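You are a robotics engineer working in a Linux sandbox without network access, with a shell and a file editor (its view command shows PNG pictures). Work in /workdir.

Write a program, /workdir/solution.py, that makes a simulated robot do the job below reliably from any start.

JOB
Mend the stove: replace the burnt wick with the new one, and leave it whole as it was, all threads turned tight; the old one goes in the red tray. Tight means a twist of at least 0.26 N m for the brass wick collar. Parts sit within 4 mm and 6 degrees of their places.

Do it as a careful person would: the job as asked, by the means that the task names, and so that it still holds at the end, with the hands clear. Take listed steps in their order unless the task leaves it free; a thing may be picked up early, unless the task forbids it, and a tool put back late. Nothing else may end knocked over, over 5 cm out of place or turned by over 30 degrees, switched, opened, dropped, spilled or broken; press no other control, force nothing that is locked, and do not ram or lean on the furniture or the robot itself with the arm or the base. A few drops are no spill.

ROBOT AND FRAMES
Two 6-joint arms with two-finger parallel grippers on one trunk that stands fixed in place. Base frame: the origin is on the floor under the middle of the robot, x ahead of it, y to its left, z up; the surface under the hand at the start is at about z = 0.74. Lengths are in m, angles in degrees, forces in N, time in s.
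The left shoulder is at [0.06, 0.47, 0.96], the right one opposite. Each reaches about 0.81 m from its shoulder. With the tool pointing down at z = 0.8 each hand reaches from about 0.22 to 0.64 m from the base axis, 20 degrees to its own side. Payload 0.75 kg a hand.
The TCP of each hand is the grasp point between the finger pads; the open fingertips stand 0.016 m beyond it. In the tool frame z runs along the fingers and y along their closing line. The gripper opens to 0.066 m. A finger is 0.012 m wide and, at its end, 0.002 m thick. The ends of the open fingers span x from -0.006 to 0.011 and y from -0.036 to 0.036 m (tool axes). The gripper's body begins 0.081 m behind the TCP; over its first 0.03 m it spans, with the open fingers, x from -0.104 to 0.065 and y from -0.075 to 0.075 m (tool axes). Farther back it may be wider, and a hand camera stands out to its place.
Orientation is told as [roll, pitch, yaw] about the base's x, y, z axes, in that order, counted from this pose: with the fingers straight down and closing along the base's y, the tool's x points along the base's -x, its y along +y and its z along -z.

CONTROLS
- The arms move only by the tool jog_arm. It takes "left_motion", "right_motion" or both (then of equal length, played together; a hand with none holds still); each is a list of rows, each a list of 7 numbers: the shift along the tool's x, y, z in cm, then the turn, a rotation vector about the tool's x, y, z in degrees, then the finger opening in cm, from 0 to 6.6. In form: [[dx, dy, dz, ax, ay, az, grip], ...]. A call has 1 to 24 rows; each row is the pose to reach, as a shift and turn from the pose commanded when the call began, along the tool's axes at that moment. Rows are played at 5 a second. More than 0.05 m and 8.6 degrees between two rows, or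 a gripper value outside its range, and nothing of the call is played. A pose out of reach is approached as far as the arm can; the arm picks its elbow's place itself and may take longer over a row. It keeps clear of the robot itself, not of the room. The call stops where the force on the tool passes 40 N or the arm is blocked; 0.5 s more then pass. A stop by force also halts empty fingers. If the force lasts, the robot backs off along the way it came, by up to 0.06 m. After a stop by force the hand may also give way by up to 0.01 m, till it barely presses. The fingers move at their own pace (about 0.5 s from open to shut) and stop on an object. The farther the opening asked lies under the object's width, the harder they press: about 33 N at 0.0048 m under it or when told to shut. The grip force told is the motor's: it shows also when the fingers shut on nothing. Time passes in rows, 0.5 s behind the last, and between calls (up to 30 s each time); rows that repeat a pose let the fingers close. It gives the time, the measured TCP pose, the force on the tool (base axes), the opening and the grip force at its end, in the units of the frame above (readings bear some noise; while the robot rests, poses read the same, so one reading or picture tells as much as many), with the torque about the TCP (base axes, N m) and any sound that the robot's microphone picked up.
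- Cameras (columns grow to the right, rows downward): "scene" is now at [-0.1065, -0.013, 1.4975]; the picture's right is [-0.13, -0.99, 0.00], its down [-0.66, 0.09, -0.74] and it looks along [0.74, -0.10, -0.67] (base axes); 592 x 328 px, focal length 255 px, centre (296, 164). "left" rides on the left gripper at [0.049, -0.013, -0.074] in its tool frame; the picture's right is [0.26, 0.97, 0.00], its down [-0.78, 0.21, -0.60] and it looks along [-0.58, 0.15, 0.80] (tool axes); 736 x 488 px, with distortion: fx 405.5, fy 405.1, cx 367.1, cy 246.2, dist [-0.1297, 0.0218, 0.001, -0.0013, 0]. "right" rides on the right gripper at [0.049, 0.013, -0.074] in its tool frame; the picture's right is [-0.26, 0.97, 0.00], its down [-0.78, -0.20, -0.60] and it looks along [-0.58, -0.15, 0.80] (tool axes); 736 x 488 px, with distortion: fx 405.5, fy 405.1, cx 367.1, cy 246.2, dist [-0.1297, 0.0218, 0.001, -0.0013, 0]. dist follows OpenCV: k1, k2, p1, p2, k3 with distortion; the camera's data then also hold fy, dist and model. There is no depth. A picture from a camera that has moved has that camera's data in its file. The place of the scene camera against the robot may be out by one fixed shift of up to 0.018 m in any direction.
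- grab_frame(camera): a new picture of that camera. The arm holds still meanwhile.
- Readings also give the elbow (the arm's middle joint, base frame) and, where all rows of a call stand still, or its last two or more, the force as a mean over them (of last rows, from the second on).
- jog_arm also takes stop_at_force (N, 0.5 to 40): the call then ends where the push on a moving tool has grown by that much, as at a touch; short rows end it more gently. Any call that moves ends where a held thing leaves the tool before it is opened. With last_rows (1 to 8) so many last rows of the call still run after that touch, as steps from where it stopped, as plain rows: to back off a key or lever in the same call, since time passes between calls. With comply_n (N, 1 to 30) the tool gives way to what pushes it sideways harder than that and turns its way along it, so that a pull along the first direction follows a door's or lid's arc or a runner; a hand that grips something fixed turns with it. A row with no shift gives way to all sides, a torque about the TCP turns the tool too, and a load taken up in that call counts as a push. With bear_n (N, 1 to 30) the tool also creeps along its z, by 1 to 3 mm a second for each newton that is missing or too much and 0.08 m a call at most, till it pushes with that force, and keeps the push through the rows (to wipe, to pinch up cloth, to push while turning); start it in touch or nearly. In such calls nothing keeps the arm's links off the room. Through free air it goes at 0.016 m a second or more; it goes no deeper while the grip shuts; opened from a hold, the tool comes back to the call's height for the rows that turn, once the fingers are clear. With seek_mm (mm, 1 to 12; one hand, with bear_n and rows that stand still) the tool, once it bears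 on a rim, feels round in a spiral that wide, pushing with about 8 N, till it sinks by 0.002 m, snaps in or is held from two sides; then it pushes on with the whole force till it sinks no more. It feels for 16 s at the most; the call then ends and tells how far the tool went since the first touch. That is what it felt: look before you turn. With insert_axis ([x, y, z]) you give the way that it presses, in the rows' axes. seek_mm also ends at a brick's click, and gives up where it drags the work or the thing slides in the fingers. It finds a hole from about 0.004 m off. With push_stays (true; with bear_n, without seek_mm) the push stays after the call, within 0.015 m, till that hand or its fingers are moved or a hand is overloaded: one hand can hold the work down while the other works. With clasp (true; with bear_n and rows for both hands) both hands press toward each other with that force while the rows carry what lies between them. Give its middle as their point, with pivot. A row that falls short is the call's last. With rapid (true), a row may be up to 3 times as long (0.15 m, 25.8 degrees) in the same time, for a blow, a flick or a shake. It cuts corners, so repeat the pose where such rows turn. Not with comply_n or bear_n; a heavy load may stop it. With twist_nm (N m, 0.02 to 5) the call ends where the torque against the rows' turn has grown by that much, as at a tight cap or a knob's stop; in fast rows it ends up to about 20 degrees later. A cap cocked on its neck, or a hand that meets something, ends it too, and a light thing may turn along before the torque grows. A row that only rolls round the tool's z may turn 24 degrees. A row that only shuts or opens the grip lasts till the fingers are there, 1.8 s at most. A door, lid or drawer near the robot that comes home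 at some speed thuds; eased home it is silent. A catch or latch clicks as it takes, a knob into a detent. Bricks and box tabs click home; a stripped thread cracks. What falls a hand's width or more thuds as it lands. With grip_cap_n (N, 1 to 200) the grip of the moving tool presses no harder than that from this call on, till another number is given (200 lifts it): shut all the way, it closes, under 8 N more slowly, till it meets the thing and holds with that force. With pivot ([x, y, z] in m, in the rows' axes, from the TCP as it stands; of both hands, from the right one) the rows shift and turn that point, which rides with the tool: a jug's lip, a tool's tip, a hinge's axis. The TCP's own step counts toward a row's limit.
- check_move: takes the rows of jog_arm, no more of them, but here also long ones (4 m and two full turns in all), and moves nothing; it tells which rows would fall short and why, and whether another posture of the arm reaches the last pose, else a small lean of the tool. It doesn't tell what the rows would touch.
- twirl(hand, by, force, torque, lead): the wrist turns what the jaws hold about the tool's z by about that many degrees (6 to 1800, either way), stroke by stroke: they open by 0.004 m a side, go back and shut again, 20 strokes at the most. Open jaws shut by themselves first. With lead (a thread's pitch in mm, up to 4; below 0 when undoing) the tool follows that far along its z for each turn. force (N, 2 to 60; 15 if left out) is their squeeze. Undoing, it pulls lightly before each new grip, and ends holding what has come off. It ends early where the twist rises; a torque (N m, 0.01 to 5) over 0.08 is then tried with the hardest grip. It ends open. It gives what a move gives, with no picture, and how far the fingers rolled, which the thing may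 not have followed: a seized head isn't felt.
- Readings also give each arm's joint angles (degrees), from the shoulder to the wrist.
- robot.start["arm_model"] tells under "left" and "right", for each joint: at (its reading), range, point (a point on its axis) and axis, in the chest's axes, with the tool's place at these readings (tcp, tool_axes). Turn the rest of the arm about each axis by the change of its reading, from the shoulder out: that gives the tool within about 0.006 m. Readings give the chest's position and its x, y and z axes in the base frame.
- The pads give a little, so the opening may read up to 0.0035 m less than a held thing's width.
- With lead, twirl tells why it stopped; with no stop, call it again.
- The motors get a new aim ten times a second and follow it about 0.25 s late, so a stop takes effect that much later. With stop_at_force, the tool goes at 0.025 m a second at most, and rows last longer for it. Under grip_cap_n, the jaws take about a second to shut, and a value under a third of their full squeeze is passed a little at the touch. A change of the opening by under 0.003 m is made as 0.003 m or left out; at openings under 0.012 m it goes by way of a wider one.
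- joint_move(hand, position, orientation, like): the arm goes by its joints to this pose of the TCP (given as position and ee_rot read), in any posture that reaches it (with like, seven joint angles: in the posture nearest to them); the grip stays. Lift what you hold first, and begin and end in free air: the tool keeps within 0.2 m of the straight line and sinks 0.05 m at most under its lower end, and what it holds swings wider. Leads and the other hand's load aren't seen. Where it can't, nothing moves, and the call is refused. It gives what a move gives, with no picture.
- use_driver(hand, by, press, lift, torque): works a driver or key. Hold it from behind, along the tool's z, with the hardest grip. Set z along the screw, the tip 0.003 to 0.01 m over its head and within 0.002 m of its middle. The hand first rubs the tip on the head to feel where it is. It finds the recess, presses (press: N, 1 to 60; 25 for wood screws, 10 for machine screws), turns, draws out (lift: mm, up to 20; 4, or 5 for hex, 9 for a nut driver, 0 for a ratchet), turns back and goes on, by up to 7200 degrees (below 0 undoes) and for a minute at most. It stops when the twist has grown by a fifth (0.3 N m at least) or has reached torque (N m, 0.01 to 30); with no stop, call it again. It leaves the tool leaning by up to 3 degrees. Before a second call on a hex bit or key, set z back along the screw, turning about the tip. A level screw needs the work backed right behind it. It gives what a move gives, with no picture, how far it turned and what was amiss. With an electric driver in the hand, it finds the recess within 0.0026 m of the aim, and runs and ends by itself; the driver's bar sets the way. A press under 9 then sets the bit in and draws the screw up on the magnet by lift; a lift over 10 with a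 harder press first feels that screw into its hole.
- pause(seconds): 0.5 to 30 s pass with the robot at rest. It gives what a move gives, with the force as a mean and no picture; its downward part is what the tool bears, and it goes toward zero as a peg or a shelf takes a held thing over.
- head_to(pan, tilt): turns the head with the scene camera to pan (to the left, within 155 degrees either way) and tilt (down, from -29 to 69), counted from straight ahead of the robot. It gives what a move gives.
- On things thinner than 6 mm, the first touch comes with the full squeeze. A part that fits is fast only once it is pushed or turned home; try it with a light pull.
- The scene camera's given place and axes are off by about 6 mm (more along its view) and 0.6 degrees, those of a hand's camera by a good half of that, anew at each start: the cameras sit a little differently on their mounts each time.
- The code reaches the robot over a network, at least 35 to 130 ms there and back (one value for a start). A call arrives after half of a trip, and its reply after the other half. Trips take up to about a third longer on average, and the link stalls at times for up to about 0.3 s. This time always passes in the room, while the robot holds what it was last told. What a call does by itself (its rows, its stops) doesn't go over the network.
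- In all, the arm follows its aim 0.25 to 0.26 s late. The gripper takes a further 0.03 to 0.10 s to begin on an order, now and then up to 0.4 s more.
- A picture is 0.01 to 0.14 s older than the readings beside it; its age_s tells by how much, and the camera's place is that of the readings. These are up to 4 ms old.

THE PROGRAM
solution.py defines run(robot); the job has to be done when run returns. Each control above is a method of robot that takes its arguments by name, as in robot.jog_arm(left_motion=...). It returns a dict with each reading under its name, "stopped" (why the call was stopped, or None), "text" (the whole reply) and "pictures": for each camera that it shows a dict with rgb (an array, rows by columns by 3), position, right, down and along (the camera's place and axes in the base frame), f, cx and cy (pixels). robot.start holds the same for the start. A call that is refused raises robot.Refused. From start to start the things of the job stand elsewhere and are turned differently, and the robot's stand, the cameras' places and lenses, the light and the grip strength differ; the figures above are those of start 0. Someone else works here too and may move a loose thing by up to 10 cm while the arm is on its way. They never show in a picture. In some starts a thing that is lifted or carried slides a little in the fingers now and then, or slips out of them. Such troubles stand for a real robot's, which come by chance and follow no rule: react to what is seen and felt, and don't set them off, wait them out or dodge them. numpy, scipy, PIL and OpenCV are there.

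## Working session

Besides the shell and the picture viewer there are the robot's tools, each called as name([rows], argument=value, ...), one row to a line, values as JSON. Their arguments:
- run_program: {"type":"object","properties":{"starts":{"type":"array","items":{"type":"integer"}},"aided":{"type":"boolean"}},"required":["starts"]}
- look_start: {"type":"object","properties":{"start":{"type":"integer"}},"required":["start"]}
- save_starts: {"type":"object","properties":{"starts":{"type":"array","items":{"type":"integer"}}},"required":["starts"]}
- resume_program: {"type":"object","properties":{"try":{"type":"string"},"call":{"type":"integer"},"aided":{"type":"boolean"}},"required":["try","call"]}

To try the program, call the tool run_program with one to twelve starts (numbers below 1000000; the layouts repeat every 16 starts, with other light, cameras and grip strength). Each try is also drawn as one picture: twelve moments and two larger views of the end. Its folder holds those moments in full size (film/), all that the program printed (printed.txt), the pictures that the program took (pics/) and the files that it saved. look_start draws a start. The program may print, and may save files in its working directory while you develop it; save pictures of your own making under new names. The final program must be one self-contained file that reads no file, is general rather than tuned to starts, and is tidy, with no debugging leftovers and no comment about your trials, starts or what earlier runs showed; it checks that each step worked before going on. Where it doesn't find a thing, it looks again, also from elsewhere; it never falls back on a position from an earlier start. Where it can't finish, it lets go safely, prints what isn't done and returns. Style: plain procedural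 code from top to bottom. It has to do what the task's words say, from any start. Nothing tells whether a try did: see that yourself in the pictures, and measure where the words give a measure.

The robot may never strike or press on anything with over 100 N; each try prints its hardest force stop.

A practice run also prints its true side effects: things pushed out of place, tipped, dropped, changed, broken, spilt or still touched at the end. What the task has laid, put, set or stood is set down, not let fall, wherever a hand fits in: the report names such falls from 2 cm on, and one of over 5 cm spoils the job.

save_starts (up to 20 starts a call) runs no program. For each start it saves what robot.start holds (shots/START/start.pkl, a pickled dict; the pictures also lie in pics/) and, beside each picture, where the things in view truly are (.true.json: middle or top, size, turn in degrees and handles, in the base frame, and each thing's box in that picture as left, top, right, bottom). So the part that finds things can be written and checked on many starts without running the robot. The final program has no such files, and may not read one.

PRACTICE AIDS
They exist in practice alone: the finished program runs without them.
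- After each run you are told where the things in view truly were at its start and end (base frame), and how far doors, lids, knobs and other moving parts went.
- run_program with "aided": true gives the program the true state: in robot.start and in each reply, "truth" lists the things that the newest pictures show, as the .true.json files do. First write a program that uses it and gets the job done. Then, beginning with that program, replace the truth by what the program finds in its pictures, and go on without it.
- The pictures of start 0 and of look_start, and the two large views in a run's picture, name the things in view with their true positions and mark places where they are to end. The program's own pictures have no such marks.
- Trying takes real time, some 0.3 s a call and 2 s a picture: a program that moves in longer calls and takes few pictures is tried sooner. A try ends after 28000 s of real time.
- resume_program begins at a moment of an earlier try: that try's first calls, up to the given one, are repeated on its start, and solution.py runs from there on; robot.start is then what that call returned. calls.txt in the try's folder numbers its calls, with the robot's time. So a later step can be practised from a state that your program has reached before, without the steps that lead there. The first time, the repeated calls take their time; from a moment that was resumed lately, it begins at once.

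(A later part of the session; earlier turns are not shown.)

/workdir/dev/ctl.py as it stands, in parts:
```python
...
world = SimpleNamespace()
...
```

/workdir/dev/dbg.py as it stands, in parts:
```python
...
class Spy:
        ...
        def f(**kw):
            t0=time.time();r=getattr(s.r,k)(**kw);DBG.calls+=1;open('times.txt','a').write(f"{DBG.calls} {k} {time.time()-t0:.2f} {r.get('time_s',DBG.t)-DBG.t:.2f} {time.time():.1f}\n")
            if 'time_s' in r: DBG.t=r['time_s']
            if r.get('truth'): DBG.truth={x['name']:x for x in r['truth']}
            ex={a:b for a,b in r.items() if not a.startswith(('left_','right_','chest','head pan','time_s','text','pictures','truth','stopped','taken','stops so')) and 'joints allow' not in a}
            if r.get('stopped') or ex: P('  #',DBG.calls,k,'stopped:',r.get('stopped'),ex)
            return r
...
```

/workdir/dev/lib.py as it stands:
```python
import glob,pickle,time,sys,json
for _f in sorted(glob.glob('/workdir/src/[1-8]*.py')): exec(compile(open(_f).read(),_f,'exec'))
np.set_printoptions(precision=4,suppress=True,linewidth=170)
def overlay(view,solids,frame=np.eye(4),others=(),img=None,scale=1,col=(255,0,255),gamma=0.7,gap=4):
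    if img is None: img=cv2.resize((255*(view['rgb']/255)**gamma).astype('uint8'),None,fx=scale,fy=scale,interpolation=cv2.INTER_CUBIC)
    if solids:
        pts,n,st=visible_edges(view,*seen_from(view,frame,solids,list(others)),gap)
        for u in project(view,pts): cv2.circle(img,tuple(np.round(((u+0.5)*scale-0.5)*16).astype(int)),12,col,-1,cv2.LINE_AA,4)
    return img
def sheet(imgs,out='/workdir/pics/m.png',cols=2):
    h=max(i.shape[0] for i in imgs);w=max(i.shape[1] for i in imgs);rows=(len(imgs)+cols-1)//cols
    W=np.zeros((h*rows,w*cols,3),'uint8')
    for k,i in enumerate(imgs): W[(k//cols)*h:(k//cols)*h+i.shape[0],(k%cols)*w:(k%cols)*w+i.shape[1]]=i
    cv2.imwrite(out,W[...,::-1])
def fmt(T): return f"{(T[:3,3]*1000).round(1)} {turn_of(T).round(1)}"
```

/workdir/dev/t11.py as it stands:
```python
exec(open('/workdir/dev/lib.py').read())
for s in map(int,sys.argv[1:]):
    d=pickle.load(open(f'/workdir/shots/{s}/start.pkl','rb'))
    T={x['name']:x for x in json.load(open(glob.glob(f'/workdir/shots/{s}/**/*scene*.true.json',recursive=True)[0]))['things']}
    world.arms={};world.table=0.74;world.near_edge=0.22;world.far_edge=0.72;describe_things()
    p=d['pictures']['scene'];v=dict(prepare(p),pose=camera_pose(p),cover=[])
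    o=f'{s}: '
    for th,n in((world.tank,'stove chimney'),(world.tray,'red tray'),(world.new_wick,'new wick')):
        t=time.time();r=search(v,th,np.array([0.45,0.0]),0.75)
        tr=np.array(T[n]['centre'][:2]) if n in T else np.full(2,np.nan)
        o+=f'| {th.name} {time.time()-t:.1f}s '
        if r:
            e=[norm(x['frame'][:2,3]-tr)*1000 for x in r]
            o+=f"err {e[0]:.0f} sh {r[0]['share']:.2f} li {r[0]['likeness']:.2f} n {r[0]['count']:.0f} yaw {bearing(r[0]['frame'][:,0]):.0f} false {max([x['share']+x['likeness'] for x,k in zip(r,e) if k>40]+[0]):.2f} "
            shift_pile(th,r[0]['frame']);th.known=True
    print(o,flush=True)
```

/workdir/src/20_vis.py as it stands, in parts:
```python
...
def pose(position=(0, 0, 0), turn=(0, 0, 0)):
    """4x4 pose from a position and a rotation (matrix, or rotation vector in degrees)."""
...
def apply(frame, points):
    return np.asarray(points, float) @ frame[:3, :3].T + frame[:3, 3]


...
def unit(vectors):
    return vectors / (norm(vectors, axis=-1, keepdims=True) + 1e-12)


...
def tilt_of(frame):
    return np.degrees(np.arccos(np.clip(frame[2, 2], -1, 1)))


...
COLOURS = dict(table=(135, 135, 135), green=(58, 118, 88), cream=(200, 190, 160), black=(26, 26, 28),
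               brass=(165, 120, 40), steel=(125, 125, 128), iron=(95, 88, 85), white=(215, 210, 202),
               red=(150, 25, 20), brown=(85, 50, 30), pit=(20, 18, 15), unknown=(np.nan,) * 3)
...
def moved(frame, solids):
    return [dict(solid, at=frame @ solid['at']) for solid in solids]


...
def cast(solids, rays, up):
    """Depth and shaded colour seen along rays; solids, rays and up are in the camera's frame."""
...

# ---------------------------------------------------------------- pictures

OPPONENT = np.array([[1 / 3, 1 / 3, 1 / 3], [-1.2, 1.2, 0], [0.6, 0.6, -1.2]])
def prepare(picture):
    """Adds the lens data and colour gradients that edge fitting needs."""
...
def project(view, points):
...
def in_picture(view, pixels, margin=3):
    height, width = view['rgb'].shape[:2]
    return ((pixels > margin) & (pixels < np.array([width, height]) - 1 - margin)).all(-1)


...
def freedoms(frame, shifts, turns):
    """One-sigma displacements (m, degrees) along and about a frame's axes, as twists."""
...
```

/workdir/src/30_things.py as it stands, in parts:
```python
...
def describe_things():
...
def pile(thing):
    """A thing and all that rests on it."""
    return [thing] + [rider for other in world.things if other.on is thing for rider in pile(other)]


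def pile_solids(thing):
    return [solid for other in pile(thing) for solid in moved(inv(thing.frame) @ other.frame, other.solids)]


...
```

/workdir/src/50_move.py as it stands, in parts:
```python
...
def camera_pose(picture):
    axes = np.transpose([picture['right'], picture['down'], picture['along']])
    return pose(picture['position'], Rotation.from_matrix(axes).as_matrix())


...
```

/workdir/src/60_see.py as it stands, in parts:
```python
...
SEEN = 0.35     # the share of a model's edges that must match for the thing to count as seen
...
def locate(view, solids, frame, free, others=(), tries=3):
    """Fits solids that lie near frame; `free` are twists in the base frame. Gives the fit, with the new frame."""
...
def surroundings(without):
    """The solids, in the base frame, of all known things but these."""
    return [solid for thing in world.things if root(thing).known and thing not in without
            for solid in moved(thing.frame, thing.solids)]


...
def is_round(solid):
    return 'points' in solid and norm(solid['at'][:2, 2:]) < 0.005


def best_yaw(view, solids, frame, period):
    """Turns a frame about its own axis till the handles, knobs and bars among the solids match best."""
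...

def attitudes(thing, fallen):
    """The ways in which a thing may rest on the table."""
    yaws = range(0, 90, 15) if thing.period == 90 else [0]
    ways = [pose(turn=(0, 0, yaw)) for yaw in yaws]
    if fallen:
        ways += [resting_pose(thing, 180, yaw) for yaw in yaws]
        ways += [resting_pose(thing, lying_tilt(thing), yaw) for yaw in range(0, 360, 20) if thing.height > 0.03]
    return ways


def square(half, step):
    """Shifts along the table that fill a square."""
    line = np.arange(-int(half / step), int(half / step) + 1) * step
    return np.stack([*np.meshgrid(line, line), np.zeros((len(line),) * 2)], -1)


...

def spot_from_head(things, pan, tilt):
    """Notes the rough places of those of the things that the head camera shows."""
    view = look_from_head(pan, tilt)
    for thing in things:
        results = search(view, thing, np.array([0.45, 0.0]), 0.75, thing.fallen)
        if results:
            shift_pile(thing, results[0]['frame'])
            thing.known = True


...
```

View /workdir/pics/m.png

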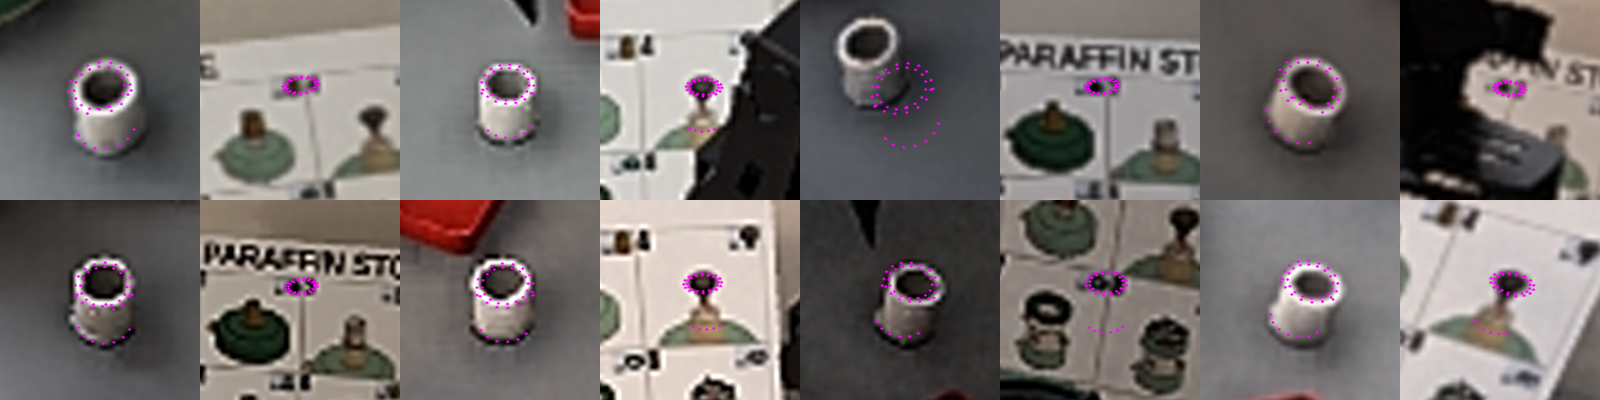

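```bash
cd /workdir; python3 - <<'E'
p='src/60_see.py';s=open(p).read()
a=s.index('def square(');b=s.index('def spot_from_head')
s=s[:a]+'''def square(count):
    """The points of a square grid, from -count to count."""
    line = np.arange(-count, count + 1.0)
    return np.stack([*np.meshgrid(line, line), np.zeros((len(line),) * 2)], -1)


def on_table(place):
    return world.near_edge < place[0] < world.far_edge


def detail(patch, blur):
    """The mid-sized contrasts of a colour patch, relative to its brightness."""
    patch = np.asarray(patch, np.float32)
    sharp, smooth = (cv2.GaussianBlur(patch, (0, 0), sigma) for sigma in (blur, 4))
    return ((sharp - smooth) @ OPPONENT.T / (smooth.mean(2, keepdims=True) + 0.3 * patch.mean() + 1)).astype(np.float32)


def scan_cell(view, solids, others, ways, middle, size, cell, side):
    """Compares a square of the table with the solids' looks in each attitude; gives scored poses."""
    camera, eye = inv(view['pose']), view['pose'][:3, 3]
    step, half = size / 14, 18
    centre = apply(camera @ pose(cell) @ ways[0], middle)
    across = unit(np.cross((0, 1, 0), centre))
    axes = step * np.array([across, np.cross(unit(centre), across), (0, 0, 0)])
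    grid = centre + square(half + int(0.7 * side / step)) @ axes
    pixels = project(view, grid).astype(np.float32)
    zoom = step * view['focal'][0] / centre[2]
    patch = cv2.remap(cv2.GaussianBlur(view['rgb'], (0, 0), 0.4 * zoom), pixels, None, cv2.INTER_LINEAR,
                      borderMode=cv2.BORDER_REPLICATE)
    rays = (grid / grid[..., 2:])[::2, ::2]
    hidden = np.isfinite(cast(view['cover'] + moved(camera, others), rays.reshape(-1, 3), camera[:3, 2])[0])
    hidden = maximum_filter(hidden.reshape(rays.shape[:2]), 2).repeat(2, 0).repeat(2, 1)[:len(grid), :len(grid)]
    seen = detail(patch, 0.8) * (in_picture(view, pixels) & ~hidden)[..., None]
    energy = cv2.boxFilter((seen ** 2).sum(2), -1, (2 * half + 1,) * 2, normalize=False)[half:-half, half:-half]
    found = []
    for way in ways:
        frame = pose(cell) @ way
        level = apply(frame, middle)
        rays = (apply(camera, level) + square(half) @ axes).reshape(-1, 3)
        colours = cast(moved(camera @ frame, solids), rays / rays[:, 2:], camera[:3, 2])[1]
        expected = detail(np.nan_to_num(colours, nan=40).reshape(2 * half + 1, -1, 3), np.hypot(0.9, 0.7 / zoom))
        scores = cv2.matchTemplate(seen, expected, cv2.TM_CCORR) / norm(expected) / np.sqrt(energy + 1)
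        for row, column in np.argwhere((scores == maximum_filter(scores, 9)) & (scores > 0.2)):
            ray = apply(view['pose'], grid[row + half, column + half]) - eye
            shift = eye + ray * (level[2] - eye[2]) / ray[2] - level
            if np.abs(shift).max() < 0.65 * side and on_table(level + shift):
                found.append((scores[row, column], pose(shift) @ frame))
    return found


def search(view, thing, centre, span):
    """Where a thing may rest on the table within `span` of centre: fits, the best first."""
    group, eye = pile(thing), view['pose'][:3, 3]
    solids, others = pile_solids(thing), surroundings(group)
    plain = [solid for solid in solids if is_round(solid) or thing.period == 90]
    top = max((inv(thing.frame) @ other.frame)[2, 3] + other.height for other in group)
    middle, size = np.array([0, 0, top / 2]), np.hypot(thing.radius, top / 2)
    centre = np.r_[centre[:2], world.table]
    side = 0.2 * norm(centre - eye)
    found = []
    for cell in centre + side * square(int(span / side + 0.5)).reshape(-1, 3):
        shown = in_picture(view, project(view, apply(inv(view['pose']), cell)), -20)
        if shown and any(on_table(cell + (k * side / 2, 0, 0)) for k in (-1, 1)):
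            found += scan_cell(view, plain, others, attitudes(thing), middle, size, cell, side)
    results = []
    for likeness, frame in sorted(found, key=lambda pair: -pair[0])[:12 if thing.fallen else 4]:
        free = freedoms(pose(apply(frame, middle)), (0.003, 0.003, 0.002), (1, 1, 6) if tilt_of(frame) < 1 else (3, 3, 8))
        result = dict(locate(view, plain, frame, free, others, tries=1), likeness=likeness)
        if result['share'] > SEEN and result['count'] > 6:
            results.append(result)
    results.sort(key=lambda result: -result['share'] - result['likeness'])
    for result in results[:1] if thing.period > 90 else []:
        result['frame'] = best_yaw(view, solids, result['frame'], thing.period)
    return results


'''+s[b:]
s=s.replace("def attitudes(thing, fallen):","def attitudes(thing):").replace("    if fallen:\n        ways +=","    if thing.fallen:\n        ways +=").replace("0.75, thing.fallen)","0.75)")
open(p,'w').write(s)
p='src/30_things.py';s=open(p).read()
open(p,'w').write(s)
p='src/20_vis.py';s=open(p).read()
s=s.replace("white=(215, 210, 202)","white=(250, 245, 235)")
open(p,'w').write(s)
E
export OMP_NUM_THREADS=1 OPENBLAS_NUM_THREADS=1; python3 dev/t11.py 0 1 2 3 4 5 6 7 > /tmp/a.txt & python3 dev/t11.py 8 9 10 11 12 13 14 15; wait; cat /tmp/a.txt
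```

```text
8: | tank 1.2s err 11 sh 0.51 li 0.32 n 68 yaw 3 false 0.00 | red tray 0.3s err 11 sh 0.58 li 0.40 n 12 yaw 74 false 0.00 | new wick 0.2s err 11 sh 0.59 li 0.81 n 27 yaw -0 false 0.00 
9: | tank 1.2s err 17 sh 0.63 li 0.30 n 90 yaw 2 false 0.00 | red tray 0.4s err 14 sh 0.49 li 0.49 n 7 yaw 1 false 0.00 | new wick 0.2s err 18 sh 0.67 li 0.80 n 30 yaw 0 false 0.00 
10: | tank 1.2s err 27 sh 0.59 li 0.56 n 81 yaw -2 false 0.00 | red tray 0.4s err 27 sh 0.82 li 0.73 n 16 yaw 59 false 0.00 | new wick 0.2s err 26 sh 0.68 li 0.78 n 31 yaw -0 false 0.00 
11: | tank 1.2s err 5 sh 0.51 li 0.46 n 65 yaw 0 false 0.00 | red tray 0.4s err 12 sh 0.77 li 0.58 n 13 yaw 14 false 0.00 | new wick 0.2s err 14 sh 0.66 li 0.74 n 30 yaw 0 false 0.00 
12: | tank 1.2s err 17 sh 0.53 li 0.43 n 77 yaw -2 false 0.00 | red tray 0.4s err 22 sh 0.68 li 0.75 n 15 yaw 44 false 0.00 | new wick 0.2s err 18 sh 0.69 li 0.72 n 31 yaw -0 false 0.00 
13: | tank 1.2s err 2 sh 0.54 li 0.36 n 78 yaw 2 false 0.00 | red tray 0.4s err 6 sh 0.75 li 0.72 n 15 yaw -1 false 0.00 | new wick 0.2s 
14: | tank 1.2s err 10 sh 0.55 li 0.53 n 78 yaw 0 false 0.00 | red tray 0.3s err nan sh 0.83 li 0.73 n 20 yaw 43 false 0.00 | new wick 0.2s err 9 sh 0.58 li 0.73 n 26 yaw 0 false 0.00 
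15: | tank 1.2s err 7 sh 0.53 li 0.53 n 71 yaw 3 false 0.00 | red tray 0.3s err 8 sh 0.78 li 0.76 n 16 yaw 77 false 0.00 | new wick 0.2s err 5 sh 0.56 li 0.69 n 25 yaw -0 false 0.00 
0: | tank 1.2s err 17 sh 0.57 li 0.37 n 83 yaw 2 false 0.00 | red tray 0.4s err 13 sh 0.75 li 0.69 n 16 yaw 59 false 0.00 | new wick 0.2s err 17 sh 0.55 li 0.82 n 25 yaw -0 false 0.00 
1: | tank 1.2s err 20 sh 0.56 li 0.54 n 75 yaw 0 false 0.00 | red tray 0.4s err 18 sh 0.61 li 0.79 n 12 yaw 44 false 0.00 | new wick 0.2s err 16 sh 0.51 li 0.81 n 23 yaw -0 false 0.00 
2: | tank 1.2s err 18 sh 0.55 li 0.50 n 74 yaw -0 false 0.00 | red tray 0.3s err 13 sh 0.70 li 0.73 n 10 yaw 1 false 0.00 | new wick 0.2s err 13 sh 0.59 li 0.77 n 27 yaw 0 false 0.00 
3: | tank 1.2s err 20 sh 0.50 li 0.39 n 75 yaw 3 false 0.00 | red tray 0.3s err 19 sh 0.67 li 0.77 n 13 yaw 31 false 0.00 | new wick 0.2s err 16 sh 0.62 li 0.78 n 29 yaw 0 false 0.00 
4: | tank 0.4s | red tray 0.3s err 32 sh 0.47 li 0.47 n 7 yaw 1 false 0.00 | new wick 0.2s err 31 sh 0.58 li 0.80 n 26 yaw -0 false 0.00 
5: | tank 0.4s | red tray 0.3s err 23 sh 0.57 li 0.40 n 10 yaw 14 false 0.00 | new wick 0.2s err 27 sh 0.60 li 0.79 n 27 yaw -0 false 0.00 
6: | tank 1.2s err 22 sh 0.59 li 0.45 n 81 yaw -0 false 0.00 | red tray 0.4s err 14 sh 0.78 li 0.72 n 15 yaw 31 false 0.00 | new wick 0.2s err 17 sh 0.45 li 0.38 n 20 yaw 0 false 0.00 
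7: | tank 1.2s err 32 sh 0.56 li 0.62 n 71 yaw 2 false 0.00 | red tray 0.4s err 24 sh 0.65 li 0.47 n 11 yaw 60 false 0.00 | new wick 0.2s err 25 sh 0.62 li 0.80 n 28 yaw 0 false 0.00 
```

```bash
cd /workdir; cat > dev/t12.py <<'E'
exec(open('/workdir/dev/lib.py').read())
ims=[]
_d=detail
log=[]
def detail(p,b):
    r=_d(p,b);log.append((np.asarray(p),r));return r
for s in [4,5,9,7]:
    d=pickle.load(open(f'/workdir/shots/{s}/start.pkl','rb'))
    T={x['name']:x for x in json.load(open(glob.glob(f'/workdir/shots/{s}/**/*scene*.true.json',recursive=True)[0]))['things']}
    world.arms={};world.table=0.74;world.near_edge=0.22;world.far_edge=0.72;describe_things()
    p=d['pictures']['scene'];v=dict(prepare(p),pose=camera_pose(p),cover=[])
    th=world.tank;c=np.r_[T['stove chimney']['centre'][:2],0.74]
    pl=[x for x in pile_solids(th) if is_round(x)]
    log.clear();r=scan_cell(v,pl,[],attitudes(th),np.array([0,0,0.093]),0.144,c,0.18);print(s,[(round(a,2),(f[:3,3]-c).round(3)) for a,f in r])
    n=len(log[0][0]);k=(n-37)//2
    a=np.vstack([log[0][0][k:-k,k:-k],log[1][0]]);b=np.vstack([log[0][1][k:-k,k:-k],log[1][1]])
    ims.append(cv2.resize(np.hstack([a,np.clip(128+200*b[...,:1].repeat(3,2),0,255)]).astype('uint8'),None,fx=5,fy=5,interpolation=cv2.INTER_NEAREST))
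sheet(ims,cols=4)
E
python3 dev/t12.py
```

```text
4 [(np.float32(0.6), array([0.03 , 0.007, 0.   ]))]
5 [(np.float32(0.53), array([0.013, 0.025, 0.   ]))]
9 [(np.float32(0.34), array([-0.001,  0.01 ,  0.   ]))]
7 [(np.float32(0.63), array([0.027, 0.019, 0.   ]))]
```

View /workdir/pics/m.png

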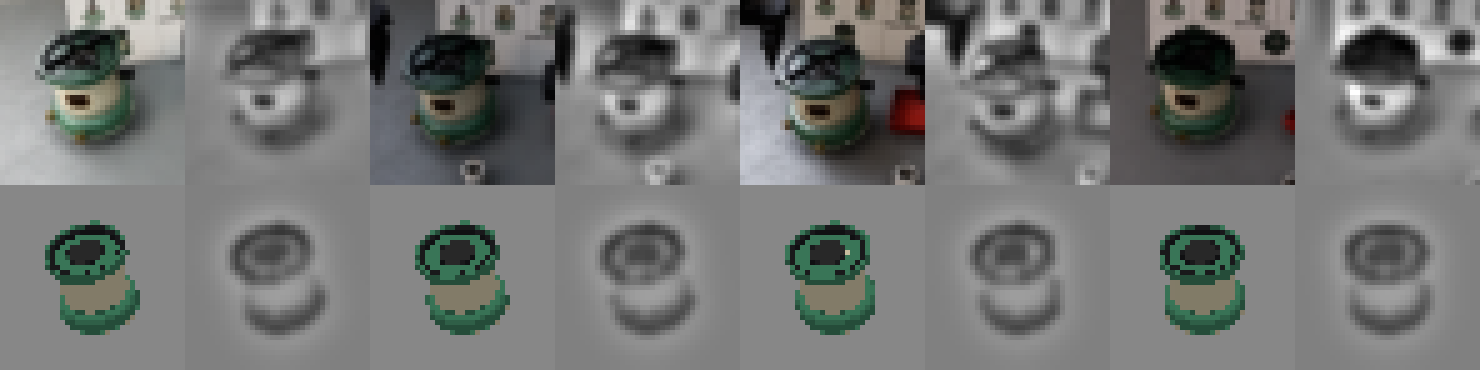

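```bash
cd /workdir; python3 - <<'E'
p='src/60_see.py';s=open(p).read()
s=s.replace('''    energy = cv2.boxFilter((seen ** 2).sum(2), -1, (2 * half + 1,) * 2, normalize=False)[half:-half, half:-half]
''','')
s=s.replace('''        colours = cast(moved(camera @ frame, solids), rays / rays[:, 2:], camera[:3, 2])[1]
        expected = detail(np.nan_to_num(colours, nan=40).reshape(2 * half + 1, -1, 3), np.hypot(0.9, 0.7 / zoom))
        scores = cv2.matchTemplate(seen, expected, cv2.TM_CCORR) / norm(expected) / np.sqrt(energy + 1)
''','''        depths, colours = cast(moved(camera @ frame, solids), rays / rays[:, 2:], camera[:3, 2])
        outline = maximum_filter(np.isfinite(depths).reshape(2 * half + 1, -1), 5).astype(np.float32)
        expected = detail(np.nan_to_num(colours, nan=40).reshape(*outline.shape, 3), np.hypot(0.9, 0.7 / zoom))
        expected *= outline[..., None]
        energy = cv2.matchTemplate((seen ** 2).sum(2), outline, cv2.TM_CCORR) + 0.002 * outline.sum()
        scores = cv2.matchTemplate(seen, expected, cv2.TM_CCORR) / norm(expected) / np.sqrt(energy)
''')
s=s.replace("(0.003, 0.003, 0.002), (1, 1, 6) if tilt_of","(size / 12, size / 12, 0.003), (1, 1, 6) if tilt_of")
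open(p,'w').write(s)
E
export OMP_NUM_THREADS=1 OPENBLAS_NUM_THREADS=1; python3 dev/t11.py 0 1 2 3 4 5 6 7 > /tmp/a.txt & python3 dev/t11.py 8 9 10 11 12 13 14 15; wait; cat /tmp/a.txt
```

```text
8: | tank 1.2s err 8 sh 0.54 li 0.55 n 74 yaw 2 false 0.00 | red tray 0.3s err 11 sh 0.57 li 0.40 n 11 yaw 74 false 0.00 | new wick 0.2s err 11 sh 0.58 li 0.83 n 27 yaw -0 false 0.00 
9: | tank 1.2s err 15 sh 0.63 li 0.53 n 90 yaw 0 false 0.00 | red tray 0.4s err 14 sh 0.89 li 0.52 n 13 yaw -2 false 0.00 | new wick 0.2s err 17 sh 0.67 li 0.82 n 30 yaw -0 false 0.00 
10: | tank 1.2s err 29 sh 0.59 li 0.68 n 83 yaw -0 false 0.00 | red tray 0.4s err 27 sh 0.82 li 0.78 n 16 yaw 59 false 0.00 | new wick 0.2s err 26 sh 0.68 li 0.80 n 31 yaw -0 false 0.00 
11: | tank 1.2s err 14 sh 0.63 li 0.59 n 83 yaw 3 false 0.00 | red tray 0.4s err 11 sh 0.78 li 0.62 n 13 yaw 14 false 0.00 | new wick 0.2s err 13 sh 0.66 li 0.75 n 30 yaw 0 false 0.00 
12: | tank 1.2s err 17 sh 0.62 li 0.57 n 92 yaw -0 false 0.00 | red tray 0.4s err 16 sh 0.77 li 0.75 n 17 yaw 45 false 0.00 | new wick 0.2s err 18 sh 0.69 li 0.74 n 31 yaw -0 false 0.00 
13: | tank 1.2s err 3 sh 0.52 li 0.53 n 75 yaw 3 false 0.00 | red tray 0.4s err 5 sh 0.77 li 0.73 n 15 yaw -1 false 0.00 | new wick 0.2s 
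14: | tank 1.2s err 10 sh 0.56 li 0.59 n 78 yaw 0 false 0.00 | red tray 0.4s err nan sh 0.86 li 0.74 n 21 yaw 43 false 0.00 | new wick 0.2s err 9 sh 0.57 li 0.73 n 26 yaw 0 false 0.00 
15: | tank 1.2s err 6 sh 0.54 li 0.68 n 73 yaw 2 false 0.00 | red tray 0.4s err 8 sh 0.82 li 0.75 n 17 yaw 78 false 0.00 | new wick 0.2s err 5 sh 0.57 li 0.78 n 25 yaw -0 false 0.00 
0: | tank 1.2s err 18 sh 0.55 li 0.53 n 84 yaw 3 false 0.00 | red tray 0.4s err 13 sh 0.75 li 0.76 n 16 yaw 59 false 0.00 | new wick 0.2s err 17 sh 0.55 li 0.85 n 25 yaw -0 false 0.00 
1: | tank 1.2s err 20 sh 0.56 li 0.64 n 75 yaw 0 false 0.00 | red tray 0.4s err 18 sh 0.67 li 0.78 n 13 yaw 43 false 0.00 | new wick 0.2s err 16 sh 0.51 li 0.84 n 23 yaw -0 false 0.00 
2: | tank 1.2s err 18 sh 0.56 li 0.66 n 75 yaw 0 false 0.00 | red tray 0.3s err 15 sh 0.77 li 0.80 n 12 yaw 3 false 0.00 | new wick 0.2s err 13 sh 0.59 li 0.78 n 27 yaw 0 false 0.00 
3: | tank 1.2s err 21 sh 0.51 li 0.56 n 76 yaw 3 false 0.00 | red tray 0.3s err 20 sh 0.71 li 0.80 n 14 yaw 33 false 0.00 | new wick 0.2s err 16 sh 0.62 li 0.80 n 29 yaw 0 false 0.00 
4: | tank 1.2s err 38 sh 0.62 li 0.57 n 84 yaw 2 false 0.00 | red tray 0.4s err 36 sh 0.47 li 0.55 n 7 yaw 1 false 0.00 | new wick 0.2s err 31 sh 0.59 li 0.81 n 26 yaw -0 false 0.00 
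5: | tank 1.2s err 32 sh 0.60 li 0.59 n 84 yaw 2 false 0.00 | red tray 0.4s err 20 sh 0.63 li 0.40 n 11 yaw 15 false 0.00 | new wick 0.3s err 27 sh 0.60 li 0.81 n 27 yaw -0 false 0.00 
6: | tank 1.3s err 20 sh 0.58 li 0.61 n 81 yaw -0 false 0.00 | red tray 0.4s err 14 sh 0.78 li 0.77 n 15 yaw 31 false 0.00 | new wick 0.3s err 17 sh 0.44 li 0.45 n 20 yaw -0 false 0.00 
7: | tank 1.3s err 34 sh 0.56 li 0.68 n 72 yaw 3 false 0.00 | red tray 0.4s err 25 sh 0.65 li 0.47 n 11 yaw 60 false 0.00 | new wick 0.2s err 25 sh 0.61 li 0.82 n 28 yaw 0 false 0.00 
```

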